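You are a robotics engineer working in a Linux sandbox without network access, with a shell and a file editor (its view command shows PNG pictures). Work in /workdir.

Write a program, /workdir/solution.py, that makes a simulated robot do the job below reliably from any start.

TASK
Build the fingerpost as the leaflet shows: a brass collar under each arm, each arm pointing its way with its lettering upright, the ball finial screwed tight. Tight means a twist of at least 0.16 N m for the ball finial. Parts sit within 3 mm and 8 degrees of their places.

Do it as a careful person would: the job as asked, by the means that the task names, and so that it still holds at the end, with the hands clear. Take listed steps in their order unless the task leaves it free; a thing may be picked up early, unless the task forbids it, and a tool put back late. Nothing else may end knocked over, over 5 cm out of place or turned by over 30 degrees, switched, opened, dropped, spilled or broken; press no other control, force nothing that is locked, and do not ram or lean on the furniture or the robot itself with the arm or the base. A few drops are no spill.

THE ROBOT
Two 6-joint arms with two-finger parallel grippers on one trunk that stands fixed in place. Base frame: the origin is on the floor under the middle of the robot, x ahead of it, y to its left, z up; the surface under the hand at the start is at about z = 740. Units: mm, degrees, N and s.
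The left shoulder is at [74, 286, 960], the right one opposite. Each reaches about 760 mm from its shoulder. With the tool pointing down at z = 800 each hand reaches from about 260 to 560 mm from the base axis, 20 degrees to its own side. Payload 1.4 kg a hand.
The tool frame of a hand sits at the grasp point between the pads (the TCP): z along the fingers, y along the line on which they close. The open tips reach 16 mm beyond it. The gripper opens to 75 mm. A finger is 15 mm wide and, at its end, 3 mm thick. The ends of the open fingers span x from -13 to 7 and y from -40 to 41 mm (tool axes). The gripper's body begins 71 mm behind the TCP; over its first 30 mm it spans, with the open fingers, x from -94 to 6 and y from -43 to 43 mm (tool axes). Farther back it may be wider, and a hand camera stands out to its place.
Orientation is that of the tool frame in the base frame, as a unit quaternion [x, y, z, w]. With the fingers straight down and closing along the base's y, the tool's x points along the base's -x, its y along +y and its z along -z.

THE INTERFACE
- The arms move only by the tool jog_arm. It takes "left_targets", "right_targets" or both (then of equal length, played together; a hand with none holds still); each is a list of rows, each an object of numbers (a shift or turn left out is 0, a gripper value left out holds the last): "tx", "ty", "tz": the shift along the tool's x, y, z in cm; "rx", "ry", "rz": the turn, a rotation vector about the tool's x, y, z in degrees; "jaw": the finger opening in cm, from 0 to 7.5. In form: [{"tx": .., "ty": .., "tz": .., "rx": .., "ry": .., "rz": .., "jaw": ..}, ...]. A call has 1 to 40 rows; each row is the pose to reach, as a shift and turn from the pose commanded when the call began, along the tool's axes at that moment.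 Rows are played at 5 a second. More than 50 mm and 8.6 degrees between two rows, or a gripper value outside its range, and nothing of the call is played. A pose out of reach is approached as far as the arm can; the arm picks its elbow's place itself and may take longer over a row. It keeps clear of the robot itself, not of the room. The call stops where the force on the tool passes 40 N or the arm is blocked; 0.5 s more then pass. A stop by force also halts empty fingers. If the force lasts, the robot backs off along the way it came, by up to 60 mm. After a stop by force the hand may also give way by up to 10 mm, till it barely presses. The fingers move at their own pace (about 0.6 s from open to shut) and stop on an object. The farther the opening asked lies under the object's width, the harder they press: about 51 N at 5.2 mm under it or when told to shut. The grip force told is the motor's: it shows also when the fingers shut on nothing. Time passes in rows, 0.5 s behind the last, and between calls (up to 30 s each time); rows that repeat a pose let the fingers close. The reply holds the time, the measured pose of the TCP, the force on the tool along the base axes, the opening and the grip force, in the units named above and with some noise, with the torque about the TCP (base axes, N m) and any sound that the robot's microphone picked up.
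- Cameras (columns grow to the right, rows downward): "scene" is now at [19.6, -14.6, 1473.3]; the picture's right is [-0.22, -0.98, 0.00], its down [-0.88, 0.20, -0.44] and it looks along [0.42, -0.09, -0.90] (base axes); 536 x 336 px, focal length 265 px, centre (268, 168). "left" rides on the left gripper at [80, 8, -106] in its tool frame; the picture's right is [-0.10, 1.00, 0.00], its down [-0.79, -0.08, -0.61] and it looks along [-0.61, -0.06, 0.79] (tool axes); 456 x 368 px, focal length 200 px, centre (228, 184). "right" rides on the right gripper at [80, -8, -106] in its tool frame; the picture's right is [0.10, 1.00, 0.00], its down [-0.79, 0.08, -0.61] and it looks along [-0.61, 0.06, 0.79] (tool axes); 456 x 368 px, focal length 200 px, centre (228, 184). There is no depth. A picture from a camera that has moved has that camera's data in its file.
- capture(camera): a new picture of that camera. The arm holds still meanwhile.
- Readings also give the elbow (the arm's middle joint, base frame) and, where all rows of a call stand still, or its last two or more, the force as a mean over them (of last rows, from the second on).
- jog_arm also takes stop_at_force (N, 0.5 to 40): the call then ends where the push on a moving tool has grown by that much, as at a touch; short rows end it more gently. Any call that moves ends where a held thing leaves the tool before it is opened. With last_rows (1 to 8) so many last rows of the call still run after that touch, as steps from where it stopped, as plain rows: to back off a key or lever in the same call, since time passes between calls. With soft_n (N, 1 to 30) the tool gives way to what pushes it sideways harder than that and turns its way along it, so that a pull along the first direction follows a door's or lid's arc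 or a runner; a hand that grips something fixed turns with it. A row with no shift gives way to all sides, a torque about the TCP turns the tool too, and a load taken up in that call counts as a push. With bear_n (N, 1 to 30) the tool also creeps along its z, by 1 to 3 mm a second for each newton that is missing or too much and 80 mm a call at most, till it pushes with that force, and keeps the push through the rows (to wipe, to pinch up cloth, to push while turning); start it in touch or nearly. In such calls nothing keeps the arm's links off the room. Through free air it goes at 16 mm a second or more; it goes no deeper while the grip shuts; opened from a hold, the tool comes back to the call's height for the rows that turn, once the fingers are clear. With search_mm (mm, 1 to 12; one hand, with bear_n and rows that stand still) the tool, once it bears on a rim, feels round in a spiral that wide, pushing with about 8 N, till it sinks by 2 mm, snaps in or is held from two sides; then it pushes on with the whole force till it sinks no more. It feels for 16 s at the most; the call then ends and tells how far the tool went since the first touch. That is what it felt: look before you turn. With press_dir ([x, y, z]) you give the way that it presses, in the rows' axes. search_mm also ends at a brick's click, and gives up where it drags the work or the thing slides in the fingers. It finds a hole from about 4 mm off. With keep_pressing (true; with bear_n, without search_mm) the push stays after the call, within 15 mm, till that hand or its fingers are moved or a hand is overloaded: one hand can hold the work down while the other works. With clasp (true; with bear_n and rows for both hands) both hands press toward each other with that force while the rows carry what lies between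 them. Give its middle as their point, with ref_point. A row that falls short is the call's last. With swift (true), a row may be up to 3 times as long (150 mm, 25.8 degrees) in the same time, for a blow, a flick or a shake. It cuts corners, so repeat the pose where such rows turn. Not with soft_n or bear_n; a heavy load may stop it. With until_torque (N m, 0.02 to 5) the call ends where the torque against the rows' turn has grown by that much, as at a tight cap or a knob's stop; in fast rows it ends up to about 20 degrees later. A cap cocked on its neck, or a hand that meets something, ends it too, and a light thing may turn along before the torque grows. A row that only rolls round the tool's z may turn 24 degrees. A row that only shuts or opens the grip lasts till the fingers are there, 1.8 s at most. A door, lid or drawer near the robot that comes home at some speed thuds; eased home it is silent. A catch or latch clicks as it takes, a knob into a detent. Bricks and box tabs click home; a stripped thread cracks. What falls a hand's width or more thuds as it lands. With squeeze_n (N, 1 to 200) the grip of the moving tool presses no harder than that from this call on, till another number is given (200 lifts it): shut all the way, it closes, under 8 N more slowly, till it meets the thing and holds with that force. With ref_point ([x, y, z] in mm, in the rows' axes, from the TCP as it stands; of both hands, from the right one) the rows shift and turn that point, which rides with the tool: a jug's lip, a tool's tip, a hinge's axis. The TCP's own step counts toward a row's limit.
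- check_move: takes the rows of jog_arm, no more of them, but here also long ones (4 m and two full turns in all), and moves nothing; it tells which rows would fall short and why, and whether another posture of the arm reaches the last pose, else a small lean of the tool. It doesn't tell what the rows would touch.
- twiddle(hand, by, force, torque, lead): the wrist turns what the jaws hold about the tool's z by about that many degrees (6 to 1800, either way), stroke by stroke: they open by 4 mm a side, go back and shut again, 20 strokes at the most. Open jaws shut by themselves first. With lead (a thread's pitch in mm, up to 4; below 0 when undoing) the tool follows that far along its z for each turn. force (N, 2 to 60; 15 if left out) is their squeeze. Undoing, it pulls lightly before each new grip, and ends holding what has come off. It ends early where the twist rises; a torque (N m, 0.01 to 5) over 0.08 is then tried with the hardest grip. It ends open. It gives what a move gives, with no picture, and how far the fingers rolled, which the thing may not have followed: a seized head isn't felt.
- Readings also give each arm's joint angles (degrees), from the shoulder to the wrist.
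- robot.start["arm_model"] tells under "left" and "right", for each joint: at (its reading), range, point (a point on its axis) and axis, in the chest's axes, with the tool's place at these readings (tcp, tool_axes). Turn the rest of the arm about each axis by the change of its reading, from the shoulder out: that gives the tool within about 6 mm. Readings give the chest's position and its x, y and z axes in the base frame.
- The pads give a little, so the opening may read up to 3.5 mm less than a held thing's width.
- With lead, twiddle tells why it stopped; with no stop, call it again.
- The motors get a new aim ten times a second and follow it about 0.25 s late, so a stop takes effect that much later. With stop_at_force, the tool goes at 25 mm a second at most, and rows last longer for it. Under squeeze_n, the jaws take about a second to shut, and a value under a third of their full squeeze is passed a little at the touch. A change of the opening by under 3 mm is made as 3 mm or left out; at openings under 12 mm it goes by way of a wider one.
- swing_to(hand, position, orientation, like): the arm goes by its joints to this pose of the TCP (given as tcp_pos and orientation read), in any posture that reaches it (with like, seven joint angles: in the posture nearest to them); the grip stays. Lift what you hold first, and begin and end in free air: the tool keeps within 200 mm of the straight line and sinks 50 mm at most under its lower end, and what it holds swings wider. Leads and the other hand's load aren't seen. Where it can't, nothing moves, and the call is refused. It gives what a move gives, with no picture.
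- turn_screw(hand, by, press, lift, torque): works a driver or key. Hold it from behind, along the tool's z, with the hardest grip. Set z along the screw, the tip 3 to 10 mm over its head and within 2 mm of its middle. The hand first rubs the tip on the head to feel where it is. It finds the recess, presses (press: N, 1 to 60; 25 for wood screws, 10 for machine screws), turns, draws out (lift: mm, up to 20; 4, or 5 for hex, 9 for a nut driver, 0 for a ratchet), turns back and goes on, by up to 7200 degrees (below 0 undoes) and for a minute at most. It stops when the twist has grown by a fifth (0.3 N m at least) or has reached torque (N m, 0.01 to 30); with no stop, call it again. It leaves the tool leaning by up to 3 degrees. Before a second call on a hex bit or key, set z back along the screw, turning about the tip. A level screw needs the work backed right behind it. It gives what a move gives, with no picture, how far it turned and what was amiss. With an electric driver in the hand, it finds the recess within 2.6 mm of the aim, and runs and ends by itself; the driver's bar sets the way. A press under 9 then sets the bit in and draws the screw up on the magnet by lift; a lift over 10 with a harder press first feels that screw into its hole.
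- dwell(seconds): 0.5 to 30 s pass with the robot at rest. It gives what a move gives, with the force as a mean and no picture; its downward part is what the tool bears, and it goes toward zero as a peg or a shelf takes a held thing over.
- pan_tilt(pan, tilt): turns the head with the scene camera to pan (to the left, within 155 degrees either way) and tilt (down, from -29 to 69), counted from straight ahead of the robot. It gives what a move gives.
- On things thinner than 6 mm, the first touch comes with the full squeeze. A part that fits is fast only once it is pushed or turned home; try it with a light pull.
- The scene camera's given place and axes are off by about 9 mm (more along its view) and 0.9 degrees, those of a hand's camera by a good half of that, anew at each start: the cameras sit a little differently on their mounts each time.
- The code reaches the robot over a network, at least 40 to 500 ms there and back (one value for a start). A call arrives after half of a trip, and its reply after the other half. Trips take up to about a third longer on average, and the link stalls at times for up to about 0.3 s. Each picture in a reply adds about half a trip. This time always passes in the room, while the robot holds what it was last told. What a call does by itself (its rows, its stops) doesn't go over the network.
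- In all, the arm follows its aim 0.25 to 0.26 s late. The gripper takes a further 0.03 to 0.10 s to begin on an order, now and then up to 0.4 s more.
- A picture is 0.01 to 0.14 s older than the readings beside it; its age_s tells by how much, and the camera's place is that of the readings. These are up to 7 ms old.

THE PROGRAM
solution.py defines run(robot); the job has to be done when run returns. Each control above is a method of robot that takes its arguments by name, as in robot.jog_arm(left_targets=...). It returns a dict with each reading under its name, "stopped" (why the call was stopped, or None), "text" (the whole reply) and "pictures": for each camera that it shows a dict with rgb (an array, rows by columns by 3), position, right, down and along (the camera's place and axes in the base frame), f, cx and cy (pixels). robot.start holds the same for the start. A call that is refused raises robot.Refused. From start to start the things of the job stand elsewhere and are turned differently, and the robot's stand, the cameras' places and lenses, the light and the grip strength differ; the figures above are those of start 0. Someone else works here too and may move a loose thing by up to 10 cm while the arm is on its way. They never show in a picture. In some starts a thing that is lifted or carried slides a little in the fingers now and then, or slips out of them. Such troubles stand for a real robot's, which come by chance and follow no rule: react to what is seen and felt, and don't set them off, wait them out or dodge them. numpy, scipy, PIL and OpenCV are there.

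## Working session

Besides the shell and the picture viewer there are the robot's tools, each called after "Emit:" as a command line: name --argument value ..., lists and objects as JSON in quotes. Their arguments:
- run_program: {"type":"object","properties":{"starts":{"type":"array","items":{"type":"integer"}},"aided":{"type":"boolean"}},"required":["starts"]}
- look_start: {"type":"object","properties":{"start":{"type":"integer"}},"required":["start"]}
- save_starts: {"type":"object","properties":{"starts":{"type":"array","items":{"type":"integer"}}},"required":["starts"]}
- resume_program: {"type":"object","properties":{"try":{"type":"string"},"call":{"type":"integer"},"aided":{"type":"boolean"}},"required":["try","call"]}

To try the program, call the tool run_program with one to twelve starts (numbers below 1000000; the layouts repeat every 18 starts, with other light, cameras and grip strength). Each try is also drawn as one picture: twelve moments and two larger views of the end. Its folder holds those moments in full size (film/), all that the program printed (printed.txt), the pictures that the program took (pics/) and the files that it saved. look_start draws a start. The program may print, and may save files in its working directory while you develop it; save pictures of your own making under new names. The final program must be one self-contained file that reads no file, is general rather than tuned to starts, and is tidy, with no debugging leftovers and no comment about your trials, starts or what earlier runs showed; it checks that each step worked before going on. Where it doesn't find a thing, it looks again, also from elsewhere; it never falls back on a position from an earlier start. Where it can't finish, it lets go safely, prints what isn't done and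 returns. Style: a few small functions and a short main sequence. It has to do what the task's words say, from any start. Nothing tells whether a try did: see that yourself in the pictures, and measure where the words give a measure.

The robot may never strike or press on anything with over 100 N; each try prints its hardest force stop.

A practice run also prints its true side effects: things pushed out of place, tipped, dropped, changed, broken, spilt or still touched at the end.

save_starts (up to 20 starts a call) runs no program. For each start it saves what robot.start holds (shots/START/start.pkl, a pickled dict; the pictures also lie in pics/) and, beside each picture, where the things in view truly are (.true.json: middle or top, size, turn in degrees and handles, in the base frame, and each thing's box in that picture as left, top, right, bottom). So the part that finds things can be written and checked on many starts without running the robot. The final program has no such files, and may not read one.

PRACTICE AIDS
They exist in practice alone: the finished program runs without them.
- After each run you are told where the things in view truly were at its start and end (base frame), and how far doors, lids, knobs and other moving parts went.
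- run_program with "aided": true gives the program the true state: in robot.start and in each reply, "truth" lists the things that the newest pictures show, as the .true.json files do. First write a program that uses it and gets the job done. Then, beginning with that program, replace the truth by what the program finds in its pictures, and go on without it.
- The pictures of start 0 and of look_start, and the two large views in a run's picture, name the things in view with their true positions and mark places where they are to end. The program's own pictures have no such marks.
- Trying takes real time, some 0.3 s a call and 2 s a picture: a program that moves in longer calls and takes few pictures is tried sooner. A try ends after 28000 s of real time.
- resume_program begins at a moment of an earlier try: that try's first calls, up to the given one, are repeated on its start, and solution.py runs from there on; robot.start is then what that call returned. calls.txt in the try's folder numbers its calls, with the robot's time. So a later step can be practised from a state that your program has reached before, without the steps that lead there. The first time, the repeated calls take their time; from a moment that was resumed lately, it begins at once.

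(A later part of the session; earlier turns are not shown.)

```bash
cd /workdir; cat src/p0_geometry.py src/p1_vision.py
```

```text
"""Builds the fingerpost of the leaflet: post, five collars and arms in turn, ball finial.

The head camera finds the parts; the hand cameras measure them by fitting solid models to their
edges. Poses are 4x4 matrices in millimetres, angles are in degrees.
"""
from functools import cached_property

import cv2
import numpy as np
from numpy.linalg import inv, norm
from scipy.ndimage import gaussian_filter
from scipy.spatial import ConvexHull
from scipy.spatial.transform import Rotation

TABLE = 740.0
# The leaflet's arms from the bottom up, with their ways from the foot's brass plate.
ARMS = {'blue': 90, 'yellow': -90, 'green': 0, 'red': 90, 'white': -90}
WORDS = {'blue': ('BEACH', 82), 'yellow': ('PARKING', 92), 'green': ('GARDEN', 94), 'red': ('CAFE', 63),
         'white': ('CABINS', 86)}  # each with its length
BOSS, POST_TOP, STUD, TIER = 44, 234, 10, 38
X, Y, Z = np.eye(3)


class Trouble(Exception):
    """A step did not work."""


# ---------------------------------------------------------------- poses

def frame(position=(0, 0, 0), rotation=(0, 0, 0)):
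    """Poses from positions and rotation vectors; both may be arrays."""
    position, rotation = np.broadcast_arrays(np.asarray(position, float), np.radians(rotation))
    pose = np.zeros(position.shape[:-1] + (4, 4))
    matrices = Rotation.from_rotvec(rotation.reshape(-1, 3).copy()).as_matrix()
    pose[..., :3, :3] = matrices.reshape(position.shape + (3,))
    pose[..., :3, 3], pose[..., 3, 3] = position, 1
    return pose


def turn(axis, angle):
    return frame(rotation=np.multiply.outer(angle, axis))


def at(pose):
    return pose[..., :3, 3]


def rotation_of(pose):
    vectors = Rotation.from_matrix(pose[..., :3, :3].reshape(-1, 3, 3)).as_rotvec(degrees=True)
    return vectors.reshape(pose.shape[:-2] + (3,))


def yaw_of(vector):
    return np.degrees(np.arctan2(vector[..., 1], vector[..., 0]))


def apply(pose, points):
    return points @ np.swapaxes(pose[..., :3, :3], -1, -2) + pose[..., None, :3, 3]


def nudged(pose, step, pivot=None):
    """The pose shifted by step[:3] and turned by step[3:], about the pivot or else its own origin."""
    step, pivot = np.asarray(step, float), at(pose) if pivot is None else pivot
    return frame(pivot + step[..., :3], step[..., 3:]) @ frame(-pivot) @ pose


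def step_to(start, end):
    return np.concatenate([at(end) - at(start), rotation_of(end @ inv(start))], -1)


def raised(pose, height):
    return frame(np.multiply.outer(height, Z)) @ pose


def drawn_back(tool, distance):
    """The tool moved upward in the plane of its fingers."""
    way = Z - tool[..., :3, 1] * tool[..., 2, 1, None]
    return frame(distance * way / (norm(way, axis=-1, keepdims=True) + 1e-6)) @ tool


def products(*factors):
    """Every product of one pose from each factor."""
    poses = np.eye(4)[None]
    for factor in factors:
        poses = (poses[:, None] @ np.reshape(factor, (-1, 4, 4))).reshape(-1, 4, 4)
    return poses


def grid(*axes):
    return np.stack(np.meshgrid(*axes, indexing='ij'), -1).reshape(-1, len(axes)).astype(float)


def leaning(headings, leans):
    """The tool pointing down, leaning toward each heading by each angle."""
    return products(turn(Z, headings), turn(Y, 180 - np.array(leans)))


# ---------------------------------------------------------------- shapes

class Solid:
    """A convex piece: corners, face planes, and edges with the normals of their two faces."""

    def __init__(self, paint, points):
        hull = ConvexHull(points)
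        self.paint, self.corners = paint, hull.points[hull.vertices]
        self.planes = np.unique(hull.equations.round(5), axis=0)
        normals = hull.equations[:, :3]
        self.edges = np.array([[*hull.points[np.delete(face, k)], normals[i], normals[j]]
                               for i, face in enumerate(hull.simplices)
                               for k, j in enumerate(hull.neighbors[i])
                               if i < j and normals[i] @ normals[j] < 0.9999])


def box(paint, xs, ys, zs):
    return Solid(paint, grid(xs, ys, zs))


def square(paint, side, zs):
    return box(paint, (-side / 2, side / 2), (-side / 2, side / 2), zs)


def lathe(paint, profile):
    points = np.array([(1.005 * radius, 0, z) for radius, z in profile])
    return Solid(paint, apply(turn(Z, np.arange(0, 360, 15)), points).reshape(-1, 3))


def sign_arm(colour):
    blade = np.vstack([grid((12, 116), (-6, 6), (-13, 13)), grid([130], (-6, 6), [0])])
    return [Solid(colour, blade), square('dark', 24, (-13, 13)),
            square(None, 12.6, (13, 13.1)), square(None, 12.6, (-13.1, -13))]


def fingers(opening):
    """The two fingers in the tool frame, each as its tip and its root."""
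    sections = [grid(xs, (opening / 2, opening / 2 + thick), [z]) for xs, thick, z in
                (((-3, 6.5), 3, 15.5), ((-25, 9), 5.5, -15), ((-60, 14), 20, -66))]
    return [Solid('dark', np.vstack(sections[i:i + 2]) * (1, side, 1))
            for i in (0, 1) for side in (1, -1)]


# Origins: under the foot (x to its brass plate), on top of the post's square part, and in the
# middle of a collar, of an arm's hub (x along the blade) and of the finial's ball.
BODY = box('dark', (-94, 14), (-45, 45), (-104, -62))
SHAPES = {
    'foot': [square('dark', 120, (0, 13.3)), box('brass', (33.7, 53.6), (-28, 28), (13.3, 16)),
             square('dark', 38, (13.3, BOSS)), square(None, 13, (BOSS, BOSS + 0.1))],
    'post': [Solid('white', np.vstack([grid((-6, 6), (-6, 6), (-220, -2)), grid((-4, 4), (-4, 4), [0])])),
             lathe(None, [(2.8, 0), (2.8, STUD)])],
    'collar': [lathe('brass', [(12.8, -5.8), (12.8, 5.8)]), lathe(None, [(9, 5.8), (9, 5.9)]),
               lathe(None, [(9, -5.9), (9, -5.8)])],
    'finial': [lathe('brass', [(16 * np.sin(a), 16 * np.cos(a)) for a in np.linspace(0, np.pi, 13)]),
               lathe('brass', [(12, -26), (12, -23), (7, -14)]), lathe(None, [(3.5, -26.1), (3.5, -26)])],
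    'tray': [box('wood', (-160, 160), (-115, 115), (0, 4))]
    + [box('wood', (156 * s, 160 * s), (-115, 115), (4, 13)) for s in (1, -1)]
    + [box('wood', (-160, 160), (111 * s, 115 * s), (4, 13)) for s in (1, -1)],
    'rests': [box('wood', (x - 5, x + 5), (-20, 20), (4, 12)) for x in (-75, 75)],
    'leaflet': [Solid('white', np.vstack([grid((0, 193), (-210, 210), [0]), grid([135], (-210, 210), [265])]))],
    'hand': fingers(75) + [BODY, box('dark', (-90, 102), (-30, 30), (-130, -98)),
                           box('dark', (-90, 0), (-45, 45), (-210, -104))],
    'limb': [Solid('white', np.vstack([grid((-50, 45), (-50, 50), [40]), grid((-110, 50), (-55, 55), [-290])]))],
    'wrist': [box('dark', (-108, 40), (-42, 42), (-110, 38))],
    'stand': [box('dark', (-150, 174), (-420, 420), (600, 935))],
    **{colour: sign_arm(colour) for colour in ARMS}}


def corners_of(kind):
    return np.vstack([solid.corners for solid in SHAPES[kind]])


def twins(kind):
    """The turns that leave a part's shape as it is."""
    pitch = {'collar': 15, 'finial': 15, 'post': 90, 'foot': 90}.get(kind, 360)
    return turn(Z, np.arange(0, 360, pitch))


class Thing:
    """A part at a pose; its riders are solids in its frame that may hide it, such as fingers."""

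    def __init__(self, kind, pose, riders=()):
        self.kind, self.pose, self.riders = kind, pose, riders

    @property
    def middle(self):
        corners = corners_of(self.kind)
        return apply(self.pose, (corners.min(0) + corners.max(0))[None] / 2)[0]


def hand_spheres(opening):
    """Spheres (x, y, z, radius) that fill the hand, in the tool frame."""
    spheres = [(x, side * (opening / 2 + radius), z, radius) for side in (1, -1)
               for z, back, front, radius in ((14, -2, 5, 1.6), (7, -7, 5.5, 2), (0, -12, 6, 2.3), (-15, -22, 6, 3),
                                              (-30, -31, 5, 5.5), (-44, -38, 4, 8), (-58, -46, 4, 10))
               for x in np.linspace(back, front, 2 + int((front - back) / 13))]
    spheres += [(*p, 22) for p in grid((-72, -42, -12), (-22, 0, 22), [-86])]
    spheres += [(-44, 0, -128, 38), (-44, 0, -166, 40), (22, 0, -114, 11), (44, 0, -114, 11),
                (66, 0, -114, 11), (86, 8, -113, 16), (86, -8, -113, 16)]
    return np.array(spheres)


def part_spheres(kind, pose):
    """Points along a part's edges, as spheres without size."""
    edges = np.vstack([solid.edges for solid in SHAPES[kind]])
    points = np.vstack([np.linspace(a, b, 2 + int(norm(b - a) / 10)) for a, b, _, _ in edges])
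    points = points[np.unique(np.floor(points / 8), axis=0, return_index=True)[1]]
    return np.c_[apply(pose, points), np.zeros(len(points))]


def clearance(poses, spheres, things):
    """For each pose, the least gap between the spheres carried by it and the things, up to 40 mm."""
    points = apply(poses, spheres[:, :3]).reshape(-1, 3)
    radii, gaps = np.tile(spheres[:, 3], len(poses)), np.full(len(points), 40.0)
    lowest, highest = (points.min(0) - radii.max() - 40, points.max(0) + radii.max() + 40)
    for thing in things:
        for solid in SHAPES[thing.kind][thing.kind == 'tray':]:  # a tray's floor counts as table
            corners = apply(thing.pose, solid.corners)
            if np.any(corners.min(0) > highest) or np.any(corners.max(0) < lowest):
                continue
            local = apply(inv(thing.pose), points)
            outside = np.maximum(np.maximum(solid.corners.min(0) - local, local - solid.corners.max(0)), 0)
            bound = np.sqrt(np.einsum('ij,ij->i', outside, outside)) - radii
            near = bound < gaps
            depth = (local[near] @ solid.planes[:, :3].T + solid.planes[:, 3]).max(-1) - radii[near]
            gaps[near] = np.minimum(gaps[near], np.where(depth > 0, np.maximum(depth, bound[near]), depth))
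    return gaps.reshape(len(poses), -1).min(1)


def headroom(poses, spheres):
    """For each pose, how far the lowest of its spheres is above the table."""
    return (apply(poses, spheres[:, :3])[..., 2] - spheres[:, 3]).min(-1) - TABLE


# ---------------------------------------------------------------- arm kinematics

UPPER, FORE, WRIST, GRIPPER = 264.0, 252.2, 74.0, np.array([44.2, 0, 166.3])
LINKS = ((Z, 20 * X), (Y, UPPER * Z), (Y, FORE * Z), (Y, WRIST * Z), (X, 0 * Z), (Z, GRIPPER))
LOWEST, HIGHEST = np.array([-100, -35, 14, -74, -88, -118]), np.array([100, 110, 158, 102, 88, 118])


def link_poses(shoulder, joints):
    """The poses at the ends of the six links; the last is the tool's."""
    poses = [shoulder]
    for i, (axis, link) in enumerate(LINKS):
        poses.append(poses[-1] @ turn(axis, joints[..., i]) @ frame(link))
    return poses[1:]


def joints_for(shoulder, pose):
    """The joint angles for tool poses, elbow up; the elbow's is negative beyond the reach."""
    pose = inv(shoulder) @ pose
    wrist = at(pose @ frame(-GRIPPER))
    swing = yaw_of(wrist)
    rest = Rotation.from_matrix((turn(Z, -swing) @ pose)[..., :3, :3].reshape(-1, 3, 3))
    pitch, lean, roll = rest.as_euler('YXZ').T.reshape((3,) + swing.shape)
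    out = norm(wrist[..., :2], axis=-1) - 20 - WRIST * np.sin(pitch)
    up = wrist[..., 2] - WRIST * np.cos(pitch)
    cosine = (out ** 2 + up ** 2 - UPPER ** 2 - FORE ** 2) / (2 * UPPER * FORE)
    bend = np.arccos(np.clip(cosine, -1, 1))
    lift = np.arctan2(out, up) - np.arctan2(FORE * np.sin(bend), UPPER + FORE * np.cos(bend))
    return np.degrees(np.stack([np.radians(swing), lift, np.where(cosine > 1, 1 - cosine, bend),
                                pitch % (2 * np.pi) - lift - bend, lean, roll], -1))
from p0_geometry import *
# ---------------------------------------------------------------- seeing

# Coloured paints as log(red/green), log(green/blue); grey ones as weights of greyness and brightness.
HUES = {'brass': (0.22, 0.68), 'wood': (0.1, 0.21), 'blue': (-0.4, -0.48), 'yellow': (0.19, 0.9),
        'green': (-0.4, 0.26), 'red': (0.88, 0.08)}
GREYS = {'dark': (0, -1.6), 'white': (4.5, 1.2)}
# The ways that a loose part can lie: its turn, and its origin's height above what it lies on.
LYING = {**dict.fromkeys(('leaflet', 'tray', 'foot'), [((0, 0, 0), 0)]),
         'post': [((0, 90, 0), 6)],
         'collar': [((0, 0, 0), 6), ((90, 0, 0), 13)],
         'finial': [((0, 81, 0), 16), ((0, 0, 0), 26)],
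         **dict.fromkeys(ARMS, [((0, 0, 0), 13), ((0, -90, 0), 12), ((90, 2.1, -2.1), 12.5)])}
RANDOM = np.random.default_rng(0)


def ramp(value, zero, one):
    return np.clip((value - zero) / (one - zero), 0, 1)


def lookup(image, pixels):
    """The image's values at pixels, interpolated."""
    flat = np.float32(pixels).reshape(-1, 2)
    padded = np.resize(flat, (len(flat) // 1000 + 1, 1000, 2))
    values = cv2.remap(image, padded, None, cv2.INTER_LINEAR, borderMode=cv2.BORDER_CONSTANT)
    return values.reshape((-1,) + image.shape[2:])[:len(flat)].reshape(pixels.shape[:-1] + image.shape[2:])


def tints(rgb):
    logs = np.log(rgb + 0.05)
    return np.dstack([-np.diff(logs), logs.max(2)])


class View:
    """A picture with its camera's pose; `free` marks the pixels that may be used."""

    def __init__(self, picture, pose, first_picture):
        self.pose, self.focal = pose, picture['f']
        self.centre = np.array([picture['cx'], picture['cy']]) - 0.5
        self.rgb = cv2.GaussianBlur(np.float32(picture['rgb']) / 255, (0, 0), 0.6)
        self.tints = tints(self.rgb) - np.median(tints(np.float32(first_picture['rgb']) / 255), axis=(0, 1))
        self.free = np.pad(np.ones(np.subtract(self.rgb.shape[:2], 6), np.float32), 3)
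        self.shades = {}

    def shade(self, paint):
        """A map that is higher where the picture looks more like the paint."""
        if paint in self.shades:
            return self.shades[paint]
        if paint in GREYS:
            greyness = -np.minimum(norm(self.tints[..., :2], axis=2), 0.22)
            shade = np.dstack([greyness, self.tints[..., 2]]) @ GREYS[paint]
        else:
            hue = (self.tints[..., 0] + 1j * self.tints[..., 1]) / complex(*HUES[paint])
            shade = 1.5 * np.clip(hue.real - 1.5 * abs(hue.imag), 0, 1.2)
        return self.shades.setdefault(paint, np.float32(shade))

    @cached_property
    def edges(self):
        """For each of eight directions, a map of how clearly an edge runs that way."""
        east, south = (cv2.Sobel(self.rgb, -1, *order, scale=1 / 8) for order in ((1, 0), (0, 1)))
        slopes = [norm(south * np.cos(way) - east * np.sin(way), axis=2) for way in np.arange(8) * np.pi / 8]
        maps = np.float32(ramp(slopes - np.roll(slopes, 4, 0), 0.002, 0.03))
        return gaussian_filter(maps, (0, 1, 1)) - 0.7 * gaussian_filter(maps, (0, 5, 5))

    def project(self, points):
        """The pixels of points in the camera's frame."""
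        return self.centre + self.focal * points[..., :2] / np.maximum(points[..., 2:], 1)

    def pixels(self, points):
        return self.project(apply(inv(self.pose), points))

    def cover(self, solids, pose, margin):
        for solid in solids:
            hull = cv2.convexHull(np.int32(self.pixels(apply(pose, solid.corners)).round()))
            cv2.fillConvexPoly(self.free, hull, 0)
            cv2.polylines(self.free, [hull], True, 0, 2 * margin)


class Wires:
    """Sample points on the edges of a part, with their directions, faces' normals and paints."""

    def __init__(self, kind):
        extent = np.sort(np.ptp(corners_of(kind), axis=0))
        self.width, self.grain = extent[1], max(3.5, extent[1] / 13)
        spacing = max(2, np.sqrt(extent[1] * extent[2]) / 22)
        rows = [(a + (b - a) * share, (b - a) / norm(b - a), one, two, solid.paint)
                for solid in SHAPES[kind] for a, b, one, two in solid.edges if norm(b - a) > 0.5
                for share in np.linspace(0, 1, 2 * int(norm(b - a) / spacing) + 3)[1::2]]
        self.points, self.along, self.one, self.two, self.paints = map(np.array, zip(*rows))
        self.outward = (self.one + self.two) / norm(self.one + self.two, axis=1, keepdims=True)
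        self.sharp = (self.one * self.two).sum(1) < 0.85

    def facing(self, eyes):
        """How many of each sample's two faces the eyes see: 1 on the outline."""
        return sum(np.int8(eyes @ normals.T > (self.points * normals).sum(1)) for normals in (self.one, self.two))


WIRES = {kind: Wires(kind) for kind in SHAPES}


def hidden(points, eye, things):
    """Which points the things hide from the eye."""
    covered = np.zeros(len(points), bool)
    for thing in things:
        local = apply(inv(thing.pose), np.vstack([eye, points]))
        for solid in (*SHAPES[thing.kind], *thing.riders):
            heights = local @ solid.planes[:, :3].T + solid.planes[:, 3] + 0.15
            slopes = heights[0] - heights[1:]
            crossings = -heights[1:] / np.where(abs(slopes) < 1e-9, 1e-9, slopes)
            covered |= np.where(slopes < 0, crossings, 0).max(1) < np.where(slopes >= 0, crossings, 1).min(1)
    return covered


def visible_edges(view, thing, others):
    """The indices of the part's edge points in sight, with their pixels and the edges' directions in the picture."""
    wires, seen = WIRES[thing.kind], inv(view.pose) @ thing.pose
    eye = at(inv(seen))
    faces = wires.facing(eye)
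    chosen = np.flatnonzero((faces == 1) | (faces == 2) & wires.sharp)
    chosen = chosen[lookup(view.free, view.project(apply(seen, wires.points[chosen]))) > 0.99]
    chosen = chosen[~hidden(apply(thing.pose, wires.points[chosen]), at(view.pose), [thing, *others])]
    points = wires.points[chosen]
    along = np.where(wires.sharp[chosen, None], wires.along[chosen],
                     np.cross(wires.outward[chosen], (points - eye) / norm(eye)))
    pixels = view.project(apply(seen, points))
    along = view.project(apply(seen, points + 0.1 * along)) - pixels
    return chosen, pixels, along / (norm(along, axis=1, keepdims=True) + 1e-12)


def edge_matches(view, thing, others, reach):
    """The part's visible edge points, with the nearest edges in the picture: pixel, normal, weight."""
    chosen, pixels, along = visible_edges(view, thing, others)
    points, normals = WIRES[thing.kind].points[chosen], along[:, ::-1] * (1, -1)
    offsets = np.arange(-reach - 1, reach + 1.1, 0.5)
    across = pixels[:, None] + normals[:, None] * offsets[:, None]
    profiles = sum(lookup(view.rgb, across + k * along[:, None]) for k in (-1, 0, 1)) / 3
    slopes = norm(profiles[:, 2:] - profiles[:, :-2], axis=2)
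    before, here, after = slopes[:, :-2], slopes[:, 1:-1], slopes[:, 2:]
    merit = np.sqrt(here) * np.exp(-(offsets[2:-2] / reach) ** 2) * (here > np.maximum(before, after))
    best = np.arange(len(points)), merit.argmax(1)
    bend = np.minimum(before[best] - 2 * here[best] + after[best], -1e-6)
    shifts = offsets[2:-2][best[1]] + np.clip((before[best] - after[best]) / bend / 4, -0.5, 0.5)
    return points, pixels + normals * shifts[:, None], normals, ramp(here[best], 0.012, 0.07) * (merit[best] > 0)


def edge_misfits(views, matches, pose):
    return np.concatenate([((view.pixels(apply(pose, points)) - pixels) * normals).sum(1)
                           for view, (points, pixels, normals, _) in zip(views, matches)])


def solve(misfits, worth, values, spreads, scales):
    """Gauss-Newton steps with a normal prior on the values; misfits beyond the scale count less and less."""
    prior = 1 / np.array(spreads, float) ** 2
    for scale in scales:
        now = misfits(values)
        slopes = np.array([misfits(values + unit / 100) - now for unit in np.eye(len(values))]) * 100
        weighted = slopes * worth / (1 + (now / scale) ** 2)
        values = values - np.linalg.solve(weighted @ slopes.T + np.diag(prior), weighted @ now + prior * values)
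    return values


def fit(views, thing, spreads, others=(), reaches=(5, 3, 2, 2), pivot=None, step=np.zeros(6)):
    """Fits a part to the pictures' edges within the spreads of its shift and turn; gives the share that agree."""
    start = thing.pose
    thing.pose = nudged(start, step, pivot)
    for reach in reaches:
        matches = [edge_matches(view, thing, others, reach) for view in views]
        worth = np.concatenate([match[3] * 100 / (len(match[3]) + 40) for match in matches])
        step = solve(lambda step: edge_misfits(views, matches, nudged(start, step, pivot)),
                     worth, step, spreads, reach / np.array([2, 3, 4]))
        thing.pose = nudged(start, step, pivot)
    strong = np.concatenate([match[3] > 0.1 for match in matches])
    return np.sum(strong & (abs(edge_misfits(views, matches, thing.pose)) < 1)) / (len(strong) + 5)


def likeness(view, kind, poses, depth=3, detail=150):
    """For each pose, how well the part's outline parts its paints from their surroundings (up to 1)."""
    wires, seen, scores = WIRES[kind], inv(view.pose) @ poses, []
    outline = wires.facing(at(inv(seen))) == 1
    stride = 1 + int(outline[0].sum() / detail)
    for paint in set(wires.paints) - {None}:
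        which, samples = (index[::stride] for index in np.nonzero(outline & (wires.paints == paint)))
        turns = seen[which, :3, :3]
        points = np.einsum('nij,nj->ni', turns, wires.points[samples]) + at(seen)[which]
        outward = np.einsum('nij,nj->ni', turns, depth * wires.outward[samples])
        inside, outside = view.project(points - outward), view.project(points + outward)
        free = lookup(view.free, inside) * lookup(view.free, outside)
        merit = np.tanh(1.5 * (lookup(view.shade(paint), inside) - lookup(view.shade(paint), outside))) * free
        ways = np.radians(yaw_of(outside - inside))
        total, east, north, count = (np.bincount(which, values, len(poses)) for values in
                                     (merit, merit * np.cos(ways), merit * np.sin(ways), 0.35 + 0.65 * free))
        scores.append((total - 0.6 * np.hypot(east, north)) / np.maximum(count, 1))
    return 0.7 * np.mean(scores, 0) + 0.3 * np.min(scores, 0)


def likeliest(view, kind, poses, spreads, pivot=None):
    """The best of the poses, improved by ever smaller random steps, and its likeness."""
    grain = WIRES[kind].grain
    for scale in (1, 0.6, 0.35, 0.2, 0):
        scores = np.concatenate([likeness(view, kind, some, grain * (0.6 + 0.4 * scale), 200 - 160 * scale)
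                                 for some in np.array_split(poses, 1 + len(poses) // 2000)])
        best = poses[np.argsort(-scores)[:12]]
        poses = nudged(best[:, None], RANDOM.normal(0, 1, (12, 40, 6)) * spreads * scale, pivot).reshape(-1, 4, 4)
    return scores.max(), best[0]


def support(view, thing, others, poses, pivot):
    """For poses close to the part's own, how clearly the picture shows its edges and the paint within them.

    Edges near the pivot count most, and so do the few that run across the many.
    """
    wires, seen = WIRES[thing.kind], inv(view.pose) @ poses
    chosen, _, along = visible_edges(view, thing, others)
    points, outward = wires.points[chosen], 1.5 * wires.outward[chosen]
    nearness = 1 / (1 + (norm(apply(thing.pose, points) - pivot, axis=1) / 50) ** 2)
    weights = 20 * nearness / ((along @ along.T) ** 8 @ nearness + 8)
    pixels = np.clip(view.project(apply(seen, points)) + 0.5, 0, np.subtract(view.free.shape[::-1], 1))
    columns, rows = np.int32(np.moveaxis(pixels, 2, 0))
    merit, stains = view.edges[np.int32(np.round(yaw_of(along) / 22.5)) % 8, rows, columns], 0
    outline = wires.facing(at(inv(thing.pose) @ view.pose))[chosen] == 1
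    for paint in set(wires.paints[chosen[outline]]) - {None}:
        part = outline & (wires.paints[chosen] == paint)
        if paint == 'white':  # it may be lighter or darker than what is behind it, but it has no colour
            inside = lookup(view.tints, view.project(apply(seen, points[part] - 3 * outward[part])))
            stains = ramp(norm(inside[..., :2], axis=2), 0.25, 0.5) @ nearness[part] / nearness[part].sum()
        else:
            inside, outside = (lookup(view.shade(paint), view.project(apply(seen, points[part] + side * outward[part])))
                               for side in (-1, 1))
            merit[:, part] += 0.6 * np.tanh(1.5 * (inside - outside))
    return (merit * view.free[rows, columns]) @ weights / (weights.sum() + 1) - 0.6 * stains


def measure(views, thing, spreads, others=(), pivot=None):
    """Like `fit`, from several likely starts: for a part that may be off by more than its edges are apart."""
    pivot = at(thing.pose) if pivot is None else pivot
    steps = RANDOM.normal(0, 1, (2000, 6)) * spreads * np.repeat([1.8, 0.5], 3)
    scores = sum(support(view, thing, others, nudged(thing.pose, steps, pivot), pivot) for view in views)
    pixels = np.hstack([view.pixels(pivot + steps[:, :3]) for view in views])
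    step, results = np.zeros(6), []
    for _ in range(8):
        rival = Thing(thing.kind, thing.pose, thing.riders)
        share = fit(views, rival, spreads, others, (3, 2, 2, 1.5), pivot, step)
        clarity = np.mean([support(view, rival, others, rival.pose[None], pivot) for view in views])
        moved = step_to(frame(pivot), rival.pose @ inv(thing.pose) @ frame(pivot))
        results.append((share + clarity - 0.003 * np.sum((moved / spreads) ** 2), share, rival.pose))
        step = steps[scores.argmax()]
        scores[norm(pixels - pixels[scores.argmax()], axis=1) < 3] = -np.inf
    _, share, thing.pose = max(results, key=lambda result: result[0])
    return share


def search(view, kind, xs, ys, level):
    """For each way to lie at that level with its middle within these ranges: the part's likeness and best pose."""
    wires, found = WIRES[kind], []
    xs, ys = np.arange(*xs, wires.grain), np.arange(*ys, wires.grain)
    pitch = min(30, 100 * wires.grain / np.ptp(corners_of(kind), axis=0).max() * 2)
    for rotation, height in LYING[kind]:
        lying = frame((0, 0, level + height), rotation)
        middle = Thing(kind, lying).middle
        pixels = view.pixels(grid(xs, ys, middle[2:])).reshape(len(xs), len(ys), 2)
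        free, tint = lookup(view.free, pixels), lookup(view.shade(wires.paints[0]), pixels)
        inner, outer = (cv2.GaussianBlur(tint * free, (0, 0), size) / (cv2.GaussianBlur(free, (0, 0), size) + 1e-3)
                        for size in np.array([0.25, 1]) * wires.width / wires.grain)
        widest = {'leaflet': 40, 'tray': 30, 'collar': 0 if height < 10 else 90}.get(kind, 180)
        yaws = turn(Z, np.arange(-widest, widest + 1, pitch))
        places = grid(xs, ys, [0])[np.argsort(np.ravel((outer - inner) * free))[:2500 if kind == 'leaflet' else 300]]
        poses = products(frame(places), yaws, frame(-middle * (1, 1, 0)), lying)
        found.append(likeliest(view, kind, poses, np.array([wires.grain, wires.grain, 0, 0, 0, pitch]) / 2))
    return found


def post_end(view, post):
    """Measures the post at the end that its pose takes for the plain one; gives how much a stud shows there."""
    end = at(post.pose @ frame(-220 * Z))
    measure([view], post, [3, 3, 0.5, 0.5, 0.5, 1], pivot=end)
    slid = post.pose @ frame(np.outer(np.arange(-20, 20, 0.5), Z))
    post.pose = slid[support(view, post, (), slid, end).argmax()]
    across = np.cross(post.pose[:3, 2], end - at(view.pose))
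    beyond = apply(post.pose, np.outer(range(-228, -222), Z)) + np.outer(range(-4, 5, 2), across / norm(across))[:, None]
    return abs(np.diff(lookup(np.log(view.rgb + 0.05), view.pixels(beyond)), 2, axis=0)).mean()


def uprightness(view, arm):
    """How much better the arm's word matches the face in sight upright than upside down."""
    word, length = WORDS[arm.kind]
    letters = cv2.putText(np.zeros((120, 700), np.uint8), word, (10, 90), cv2.FONT_HERSHEY_TRIPLEX, 3, 255, 4)
    x, y, width, height = cv2.boundingRect(letters)
    letters = cv2.resize(np.float32(letters[y:y + height, x:x + width]), (length, 16), interpolation=cv2.INTER_AREA)
    side = np.sign(at(inv(arm.pose) @ view.pose)[1])
    points = grid(range(11, -12, -1), [6 * side], 67 - side * np.arange(-length / 2 - 4, length / 2 + 5))[:, ::-1]
    face = np.log(lookup(view.rgb, view.pixels(apply(arm.pose, points))).mean(1).reshape(23, -1) + 0.02)
    ink = (face - gaussian_filter(face, 4)) * (-1 if arm.kind in ('yellow', 'white') else 1)
    letters = gaussian_filter(letters, 0.8, mode='constant')
    upright, over = (cv2.matchTemplate(image, letters, cv2.TM_CCOEFF_NORMED).max() for image in (ink, np.flip(ink)))
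    return upright - over
```

```bash
cd /workdir; cat src/p2_hand.py src/p3_bench.py
```

```text
from p1_vision import *
# ---------------------------------------------------------------- one arm with its hand

FOREARM_SPHERES = np.array([(0.2 * z, 0, z, 42) for z in np.linspace(-240, 0, 7)])
WRIST_SPHERES = np.array([(-72, 0, 0, 40), (-60, 0, -35, 38), (-25, 0, -74, 42), (0, 0, -37, 38)])
CEILING = 1180  # nothing is carried higher
LEVERS = np.array([8, 8, 6, 4, 3, 2.5])  # about how far the hand goes for a degree of each joint
# What the readings leave out: six joint offsets, the shoulder's shift and turn, the camera's shift and turn.
USUAL_ERROR = np.array([0, 1.4, -0.2, 0, 0, 0, 0, 0, 1.7, 0, -1.1, 0, 0, 0, 0, 0, 0, 0])
ERROR_SPREAD = np.array([0.5, 0.2, 0.3, 2, 1.3, 2.6, 2, 1, 1.4, 0.12, 0.2, 0.2, 3.3, 3.3, 5.5, 0.3, 0.3, 0.3])


def camera_pose(picture):
    axes = np.transpose([picture['right'], picture['down'], picture['along']])
    return frame(picture['position'], Rotation.from_matrix(axes).as_rotvec(degrees=True))


def arm_gaps(links, things, above=0):
    """The room round the forearm and the wrist, over a level above the table."""
    return np.min([clearance(links[2], FOREARM_SPHERES, things), clearance(links[3], WRIST_SPHERES, things),
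                   headroom(links[3], WRIST_SPHERES) - above], 0)


class Hand:
    """An arm, moved in true poses: its readings are corrected by the calibration in `error`."""

    def __init__(self, robot, name):
        self.robot, self.name = robot, name
        self.note(robot.start)
        self.side = 1 if name == 'left' else -1
        self.shoulder = frame((60, 300 * self.side, 960))
        self.correct(np.zeros(18))
        self.calibrated = False
        self.mount = inv(self.read_pose) @ camera_pose(robot.start['pictures'][name])
        self.held = None  # a Thing, posed in the tool frame
        self.source = None  # where it was taken from
        self.release = None  # while the fingers are round a part: the opening that lets it go

    def correct(self, unusual):
        """Takes on errors beyond the usual ones; the joints' offsets leave the tool in place at a middle posture."""
        middle = np.array([-8 * self.side, 30, 85, 65, 0, -8 * self.side])
        before, after = at(link_poses(self.shoulder, np.array([middle, middle + unusual[:6]]))[-1])
        self.error = USUAL_ERROR + unusual
        self.true_shoulder = frame(before - after) @ nudged(self.shoulder, self.error[6:12])

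    def note(self, reply):
        position, orientation, self.opening, self.force, self.moment = (
            np.array(reply[f'{self.name}_{key}'])
            for key in ('tcp_pos', 'orientation', 'gripper_width', 'contact_force', 'moment'))
        self.read_pose = frame(position, Rotation.from_quat(orientation).as_rotvec(degrees=True))

    @property
    def joints(self):
        return joints_for(self.shoulder, self.read_pose)

    @property
    def pose(self):
        return self.links(self.joints)[-1]

    @property
    def load(self):
        """The held part in the base frame."""
        return self.held and Thing(self.held.kind, self.pose @ self.held.pose)

    def holding_at(self, pose):
        """The tool's pose that brings the held part to this pose."""
        return pose @ inv(self.held.pose)

    def links(self, joints):
        return link_poses(self.true_shoulder, joints + self.error[:6])

    def joints_for(self, poses):
        return joints_for(self.true_shoulder, poses) - self.error[:6]

    def camera(self, joints):
        return self.links(joints)[-1] @ self.mount @ frame(self.error[12:15], self.error[15:])

    def look(self):
        """A picture of the hand's camera, with the hand's own pixels covered."""
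        picture = self.robot.capture(camera=self.name)['pictures'][self.name]
        self.read_pose = camera_pose(picture) @ inv(self.mount)
        view = View(picture, self.camera(self.joints), self.robot.start['pictures'][self.name])
        view.cover(fingers(self.opening) + [BODY], self.pose, 3 if self.calibrated else 16)
        return view

    def strain(self, poses):
        """A cost for being near the joints' limits; infinite out of reach."""
        joints = self.joints_for(poses)
        slack = np.minimum(joints - LOWEST, HIGHEST - joints)
        return np.where(slack.min(-1) > 4, 3 * np.exp(-np.maximum(slack, 0) / 8).sum(-1), np.inf)

    def gaps(self, joints, things, above=0):
        """The room round the arm, the hand and its load at these joint angles, over a level above the table."""
        links, spheres = self.links(joints), hand_spheres(self.opening)
        if self.held:
            spheres = np.vstack([spheres, part_spheres(self.held.kind, self.held.pose)])
        return np.min([clearance(links[5], spheres, things), headroom(links[5], spheres) - above,
                       arm_gaps(links, things, above), CEILING - at(links[5])[..., 2]], 0)

    def jog(self, rows, **options):
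        try:
            reply = self.robot.jog_arm(**{self.name + '_targets': rows}, **options)
        except self.robot.Refused as refusal:
            raise Trouble(refusal) from None
        self.note(reply)
        if reply['stopped']:
            raise Trouble(reply['stopped'])
        return reply['text']

    def jaw(self, opening, squeeze=200):
        self.jog([{'jaw': min(opening, 75) / 10}], squeeze_n=squeeze)

    def rows(self, path):
        """Joint angles as rows, counted from the measured pose, which undoes the sag."""
        local = inv(self.read_pose) @ link_poses(self.shoulder, path)[-1]
        return [dict(zip(('tx', 'ty', 'tz', 'rx', 'ry', 'rz'), row))
                for row in np.c_[at(local) / 10, rotation_of(local)].tolist()]

    def play(self, path):
        text = self.jog(self.rows(path))
        if 'out of reach' in text and norm((self.joints - path[-1]) * LEVERS) > 25:
            raise Trouble(f'the {self.name} arm falls short')

    def path(self, stations, pace=32):
        """Joint angles from here through the stations, one row apart."""
        path = [self.joints]
        for station in stations:
            poses = link_poses(self.shoulder, np.linspace(path[-1], station, 9))[-1]
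            steps = step_to(poses[:-1], poses[1:])
            rows = 8 * max(norm(steps[:, :3], axis=1).max() / pace, norm(steps[:, 3:], axis=1).max() / 6.5)
            path += list(np.linspace(path[-1], station, int(rows) + 2)[1:])
        return np.array(path[1:])

    def follow(self, path):
        for piece in np.array_split(path, 1 + len(path) // 24):
            self.play(piece)

    def trace(self, poses):
        """Goes through poses that lie close together, in one call."""
        self.play(self.path(self.joints_for(poses)))

    def move(self, pose, pace=12):
        """A straight move."""
        step = step_to(self.pose, pose)
        shares = np.linspace(0, 1, int(norm(step[:3]) / pace) + 2)[1:]
        self.follow(self.path(self.joints_for(nudged(self.pose, np.outer(shares, step)))))

    def settle(self, pose, within=1.0, tries=5):
        for _ in range(tries):
            step = step_to(self.pose, pose)
            if norm(step[:3]) < within and norm(step[3:]) < within:
                break
            self.move(pose)

    def route(self, end, things, margin):
        """Stations on a free way to the joint angles `end`, or None: two trees grow toward each other."""
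        ends = np.array([self.joints, end])
        spare = self.gaps(ends, things, margin)

        def reach(start, aim):
            way = np.linspace(start, aim, int(norm((aim - start) * LEVERS) / 12) + 2)
            wanted = (spare + norm((way[:, None] - ends) * LEVERS, axis=2) / 12).min(1)
            blocked = self.gaps(way, things, margin) < np.minimum(wanted - 2, margin)
            return way[max(blocked.argmax() - 2, 0)] if blocked.any() else aim

        trees, aim = ([[ends[0]]], [[end]]), end
        for attempt in range(250):
            for tree in trees[::(-1) ** attempt]:
                branch = min(tree, key=lambda branch: norm((branch[-1] - aim) * LEVERS))
                aim = reach(branch[-1], aim)
                tree.append(branch + [aim])
            if np.array_equal(trees[0][-1][-1], trees[1][-1][-1]):
                break
            aim = ends[0] + RANDOM.random() * (end - ends[0]) + RANDOM.normal(0, 8 + attempt / 6, 6)
            aim = np.clip(aim, LOWEST + 8, HIGHEST - 8)
        else:
            return None
        ahead, stations = trees[0][-1][1:] + trees[1][-1][-2::-1], [ends[0]]
        while ahead:
            skip = next((i for i in range(len(ahead) - 1, 0, -1) if reach(stations[-1], ahead[i]) is ahead[i]), 0)
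            stations, ahead = stations + [ahead[skip]], ahead[skip + 1:]
        dbg('    route', margin, attempt, len(stations) - 1, spare) if attempt else 0  # dev
        return stations[1:]

    def travel(self, pose, things):
        """Goes to a pose through free air."""
        for margin in (25, 15, 9):
            stations = self.route(self.joints_for(pose), things, margin)
            if stations:
                return self.follow(self.path(stations))
        raise Trouble(f'no free way for the {self.name} arm')
from p2_hand import *
# ---------------------------------------------------------------- what is where

LOOSE = [*ARMS, 'post', 'finial'] + ['collar'] * len(ARMS)
HEADINGS = np.arange(-180, 180, 15)


def refit(view, thing, others, slack):
    """Corrects a resting part that may be off by about `slack`; gives the share of its edges that agree."""
    spreads = np.array([slack, slack, 0, 0, 0, slack / 5])
    guesses = nudged(thing.pose, RANDOM.normal(0, 1, (int(40 * slack), 6)) * spreads)
    start = likeliest(view, thing.kind, guesses, spreads / 3)[1]
    pivot = frame(at(start) if thing.kind == 'finial' else Thing(thing.kind, start).middle)
    turns = range(0, 360, 30) if thing.kind == 'finial' else (0, -4, 4) if thing.kind in ARMS else [0]
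    rivals = [Thing(thing.kind, pose) for pose in (thing.pose, *products(pivot, turn(Z, turns), inv(pivot), start))]
    shares = [fit([view], rival, [3, 3, 1.5, 1, 1, 5], others) for rival in rivals]
    if max(shares) > 0.6:
        thing.pose = rivals[np.argmax(shares)].pose
    return max(shares)


class Bench:
    """The two hands and all that is known of the things on the table."""

    def __init__(self, robot):
        self.robot = robot
        self.hands = self.right, self.left = Hand(robot, 'right'), Hand(robot, 'left')
        self.fixed, self.loose, self.built = [], [], []
        self.due, self.misses = [], []  # the part that may be on the post by now; finds not borne out from near
        self.head_error, self.retrying = np.zeros(3), False

    def things(self, hand=None, but=None):
        """What stands in a hand's way, the other arm included."""
        things = [thing for thing in self.fixed + self.loose + self.built if thing is not but]
        if hand:
            other = self.other(hand)
            links = other.links(other.joints)
            things += [Thing(kind, links[i]) for i, kind in ((1, 'limb'), (2, 'limb'), (3, 'wrist'), (5, 'hand'))]
            things += ([other.load] if other.held else []) + ([] if hand.held else self.due)
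        return things + [Thing('stand', np.eye(4))]

    def other(self, hand):
        return self.left if hand is self.right else self.right

    @property
    def room(self):
        """The corners of a rectangle that is surely table: it spans the trays."""
        middles = np.array([thing.middle[:2] for thing in self.fixed if thing.kind == 'tray'])
        return middles.min(0) - (160, 115), middles.max(0) + (160, 115)

    def level(self, point):
        """The height of the table or of the tray's floor under a point."""
        inside = [np.all(abs(apply(inv(tray.pose), point[None])[0, :2]) < (160, 115))
                  for tray in self.fixed if tray.kind == 'tray']
        return TABLE + 4 * any(inside)

    def park(self, *hands):
        for hand in hands or self.hands:
            home = hand.shoulder @ turn(Z, 45 * hand.side) @ frame((310, 0, 25)) @ leaning(0, 12)[0]
            if norm(at(hand.pose) - at(home)) > 40:
                hand.travel(home, self.things(hand))

    def overview(self):
        self.park()
        self.robot.pan_tilt(pan=0, tilt=52)
        picture = self.robot.capture(camera='scene')['pictures']['scene']
        view = View(picture, frame(self.head_error) @ camera_pose(picture), self.robot.start['pictures']['scene'])
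        for leaflet in self.fixed[:1]:
            view.cover(SHAPES['leaflet'], leaflet.pose, 2)
        return view

    def spot(self, view, kind):
        """The likeliest place of a thing in the head's picture; its pixels are then used up."""
        level = TABLE + {'post': 12, 'leaflet': 0, 'tray': 0, 'foot': 0}.get(kind, 3)
        score, pose = max(search(view, kind, (180, 900), (-620, 620), level), key=lambda result: result[0])
        dbg('spot', kind, round(score, 2), at(pose))  # dev
        view.cover(SHAPES[kind], pose, 1)
        return Thing(kind, pose)

    def survey(self):
        """Finds with the head's camera all that has not been built in yet; what was missed twice is ruled out."""
        view, kinds = self.overview(), ['foot', *LOOSE]
        if not self.fixed:
            self.fixed = [self.spot(view, kind) for kind in ('leaflet', 'tray', 'tray')]
            view.free[3:-3, 3:-3] = 1
        false = [miss for miss in self.misses if sum(norm(miss.middle - other.middle) < 25 for other in self.misses) > 1]
        for thing in self.fixed[:1] + self.built + false:
            view.cover(SHAPES[thing.kind], thing.pose, 2)
        for thing in self.built:
            kinds.remove(thing.kind)
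        self.loose = [self.spot(view, kind) for kind in kinds]

    def vantages(self, hand, point, turns, offsets, things):
        """The free poses with these turns that have the point at one of the offsets, and their costs.

        After a trouble or a miss the costs favour a side at random, so that the next look is from elsewhere.
        """
        poses = products(frame(point), turns, frame(-np.array(offsets)))
        poses = poses[np.isfinite(hand.strain(poses))]
        if len(poses):
            poses = poses[hand.gaps(hand.joints_for(poses), things) > 28]
        if not len(poses):
            raise Trouble('no place to look from')
        whim = np.sin(np.radians(yaw_of(point - at(poses @ hand.mount)) + RANDOM.uniform(0, 360))) / 2
        return poses, hand.strain(poses) + whim * bool(self.retrying or self.misses)

    def look_at(self, hand, point, distance=100, lean=10, face=0 * Z):
        """A picture of the point, with the tool leaning by about that much, from the side of the face's normal."""
        self.park(self.other(hand))
        offsets = grid((30, 60, 90), [0], distance + np.array([0, 50, 110, 180]))
        poses, strain = self.vantages(hand, point, leaning(HEADINGS, range(-10, 66, 5)), offsets, self.things(hand))
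        eyes = at(poses @ hand.mount)
        costs = (strain + abs(poses[:, 2, 0] + np.sin(np.radians(lean))) + 2 * hidden(eyes, point, self.built)
                 + norm(apply(inv(poses), point[None])[:, 0] - offsets[0], axis=1) / 150
                 - 4 * np.minimum((eyes - point) @ face / norm(eyes - point, axis=1), 0.7))
        hand.travel(poses[costs.argmin()], self.things(hand))
        return hand.look()

    def rivals(self, view, thing):
        """The ways in which the part may lie in the picture, near its last place or else farther off."""
        middle, level = thing.middle, self.level(thing.middle)
        level += 8 * (thing.kind == 'post' and level > TABLE)
        for reach in (30, 130):
            found = search(view, thing.kind, middle[0] + (-reach, reach), middle[1] + (-reach, reach), level)
            found = [(score, Thing(thing.kind, pose)) for score, pose in found if score > 0.25]
            found = [(score + refit(view, part, self.built, 3), part) for score, part in found]
            for merit, part in found: dbg('locate', thing.kind, reach, round(merit, 2), part.pose[2, :3].round(1), error=part)  # dev
            if any(merit > 1.05 for merit, _ in found):
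                return sorted(found, key=lambda rival: -rival[0])
            for other in self.things(but=thing):
                if other.kind in LOOSE:
                    view.cover(SHAPES[other.kind], other.pose, 4)
        return []

    def confirm(self, hand, first, rivals):
        """Chooses among rivals by a look from another side; if none holds, the part may lie askew on something."""
        merits, parts = zip(*rivals)
        kind, middle = parts[0].kind, parts[0].middle
        ray, across = at(first.pose) - middle, np.cross(Z, parts[0].pose[:3, 2 * (kind == 'post')])
        view = self.look_at(hand, middle, 150 if kind == 'post' else 90, 20, -across * np.sign(across @ ray))
        seen = [Thing(kind, part.pose) for part in parts]
        shares = [measure([view], part, [3, 3, 1, 1, 1, 2], self.built, part.middle) for part in seen]
        best = np.argmax(np.add(merits, shares))
        dbg('  confirm', np.round(shares, 2).tolist(), seen[best].middle - parts[best].middle, error=seen[best], view=view)  # dev
        if shares[best] > 0.62 and norm(seen[best].middle - parts[best].middle) < 10:
            return parts[best]
        askew = [Thing(kind, frame(lift * ray / ray[2]) @ part.pose) for part in parts for lift in (0, 8, 16)]
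        shares = [measure([first, view], part, [4, 4, 5, 8, 8, 4], self.built, part.middle) for part in askew]
        dbg('  askew', np.round(shares, 2).tolist(), error=askew[np.argmax(shares)])  # dev
        return askew[np.argmax(shares)] if max(shares) > 0.5 else None

    def locate(self, thing):
        """Measures a loose part and its neighbours with the nearer hand's camera; False if it is not there."""
        hand = self.hands[int(thing.middle[1] > 0)]
        view = self.look_at(hand, thing.middle, 170 if thing.kind == 'post' else 100)
        whole = view.free.copy()
        rivals = self.rivals(view, thing)
        found = rivals and (rivals[0][1] if thing.kind == 'foot' else self.confirm(hand, view, rivals))
        if not found:
            return False
        thing.pose, view.free = found.pose, whole
        for other in self.fixed + self.loose:
            if other is not thing and clearance(frame([thing.middle]), np.array([(0, 0, 0, 50)]), [other])[0] < 40:
                share = refit(view, other, [thing, *self.built], 8)
                dbg('  beside', other.kind, round(share, 2), error=other)  # dev
        if thing.kind == 'post':
            self.find_stud(hand, thing)
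        elif thing.kind in ARMS:
            self.read(hand, thing)
        return True

    def read(self, hand, arm):
        """Looks at an arm's lettering, if need be on both faces, to tell which way up the arm is."""
        nearer = arm.pose[:3, 1] * np.sign(arm.pose[:3, 1] @ (at(hand.shoulder) - arm.middle))
        for face in (nearer, -nearer):
            view, seen = self.look_at(hand, arm.middle, 80, 30, face), Thing(arm.kind, arm.pose)
            share = measure([view], seen, [3.5, 3.5, 2, 1, 1, 2], self.built, arm.middle)
            upright = uprightness(view, seen)
            dbg('  read', arm.kind, round(share, 2), '%.2f' % upright, error=seen, view=view)  # dev
            if share > 0.4 and abs(upright) > 0.15:
                arm.pose = arm.pose @ turn(X, 0 if upright > 0 else 180)
                return
        raise Trouble(f'the lettering of the {arm.kind} arm cannot be read')

    def find_stud(self, hand, post):
        """Looks at each end of the lying post to tell where it is and whether it has the stud."""
        flip = frame(-220 * Z, 180 * Y)
        ways = [Thing('post', post.pose @ flip), Thing('post', post.pose)]
        studs = [post_end(self.look_at(hand, at(way.pose @ flip), 70, 0), way) for way in ways]
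        if max(studs) < max(2 * min(studs), 0.1):
            dbg('  stud', studs)  # dev
            raise Trouble('the stud of the post is not seen')
        plain, studded = (ways[index].pose for index in np.argsort(studs))
        post.pose = nudged(plain, step_to(plain, studded @ flip) / 2)
        dbg('  stud', np.round(studs, 2).tolist(), step_to(plain, studded @ flip), error=post)  # dev
        if self.level(post.middle) > TABLE and not any(thing.kind == 'rests' for thing in self.fixed):
            self.fixed.append(Thing('rests', frame(post.middle - 18 * Z, yaw_of(post.pose[:3, 2]) * Z)))

    def find(self, kind):
        """A loose part of this kind, measured; if it is not where it was, the table is searched again."""
        self.misses = []
        for _ in range(6):
            parts = [thing for thing in self.loose if thing.kind == kind]
            thing = min(parts, key=lambda part: norm(part.middle[:2] - (380, 0)))
            if self.locate(thing):
                self.misses = []
                return thing
            self.misses.append(thing)
            self.survey()
        self.misses = []
        raise Trouble(f'no {kind} part in sight')

    def expect(self, kind, height, way=0):
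        """The next part, in its place at this height over the foot and turned by `way` from it."""
        self.due = [Thing(kind, raised(self.built[0].pose, height) @ turn(Z, way))]
        return self.due[0]

    def count_in(self):
        """Notes that the expected part is built in; a search for it while it was missing may have left a false find."""
        self.built, self.due, kind = self.built + self.due, [], self.due[0].kind
        if sum(thing.kind == kind for thing in self.loose + self.built) > LOOSE.count(kind):
            self.survey()

    def follow_foot(self):
        """Finds the foot anew, from afar and then from near; what is built on it goes along."""
        foot = self.built[0]

        def move_to(pose):
            motion = pose @ inv(foot.pose)
            for thing in self.built + self.due:
                thing.pose = motion @ thing.pose

        view = self.overview()
        spotted = self.spot(view, 'foot')
        if 25 < norm(at(spotted.pose) - at(foot.pose)) < 150:
            move_to(min(spotted.pose @ twins('foot'), key=lambda pose: norm(rotation_of(pose @ inv(foot.pose)))))
        seen, view = Thing('foot', foot.pose), self.look_at(self.right, foot.middle, 100, 30)
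        share = refit(view, seen, self.built[1:], 10)
        dbg('follow foot', round(share, 2), step_to(foot.pose, seen.pose), error=seen, view=view)  # dev
        move_to(nudged(foot.pose, step_to(foot.pose, seen.pose) * (1, 1, 0, 0, 0, 1)))
```

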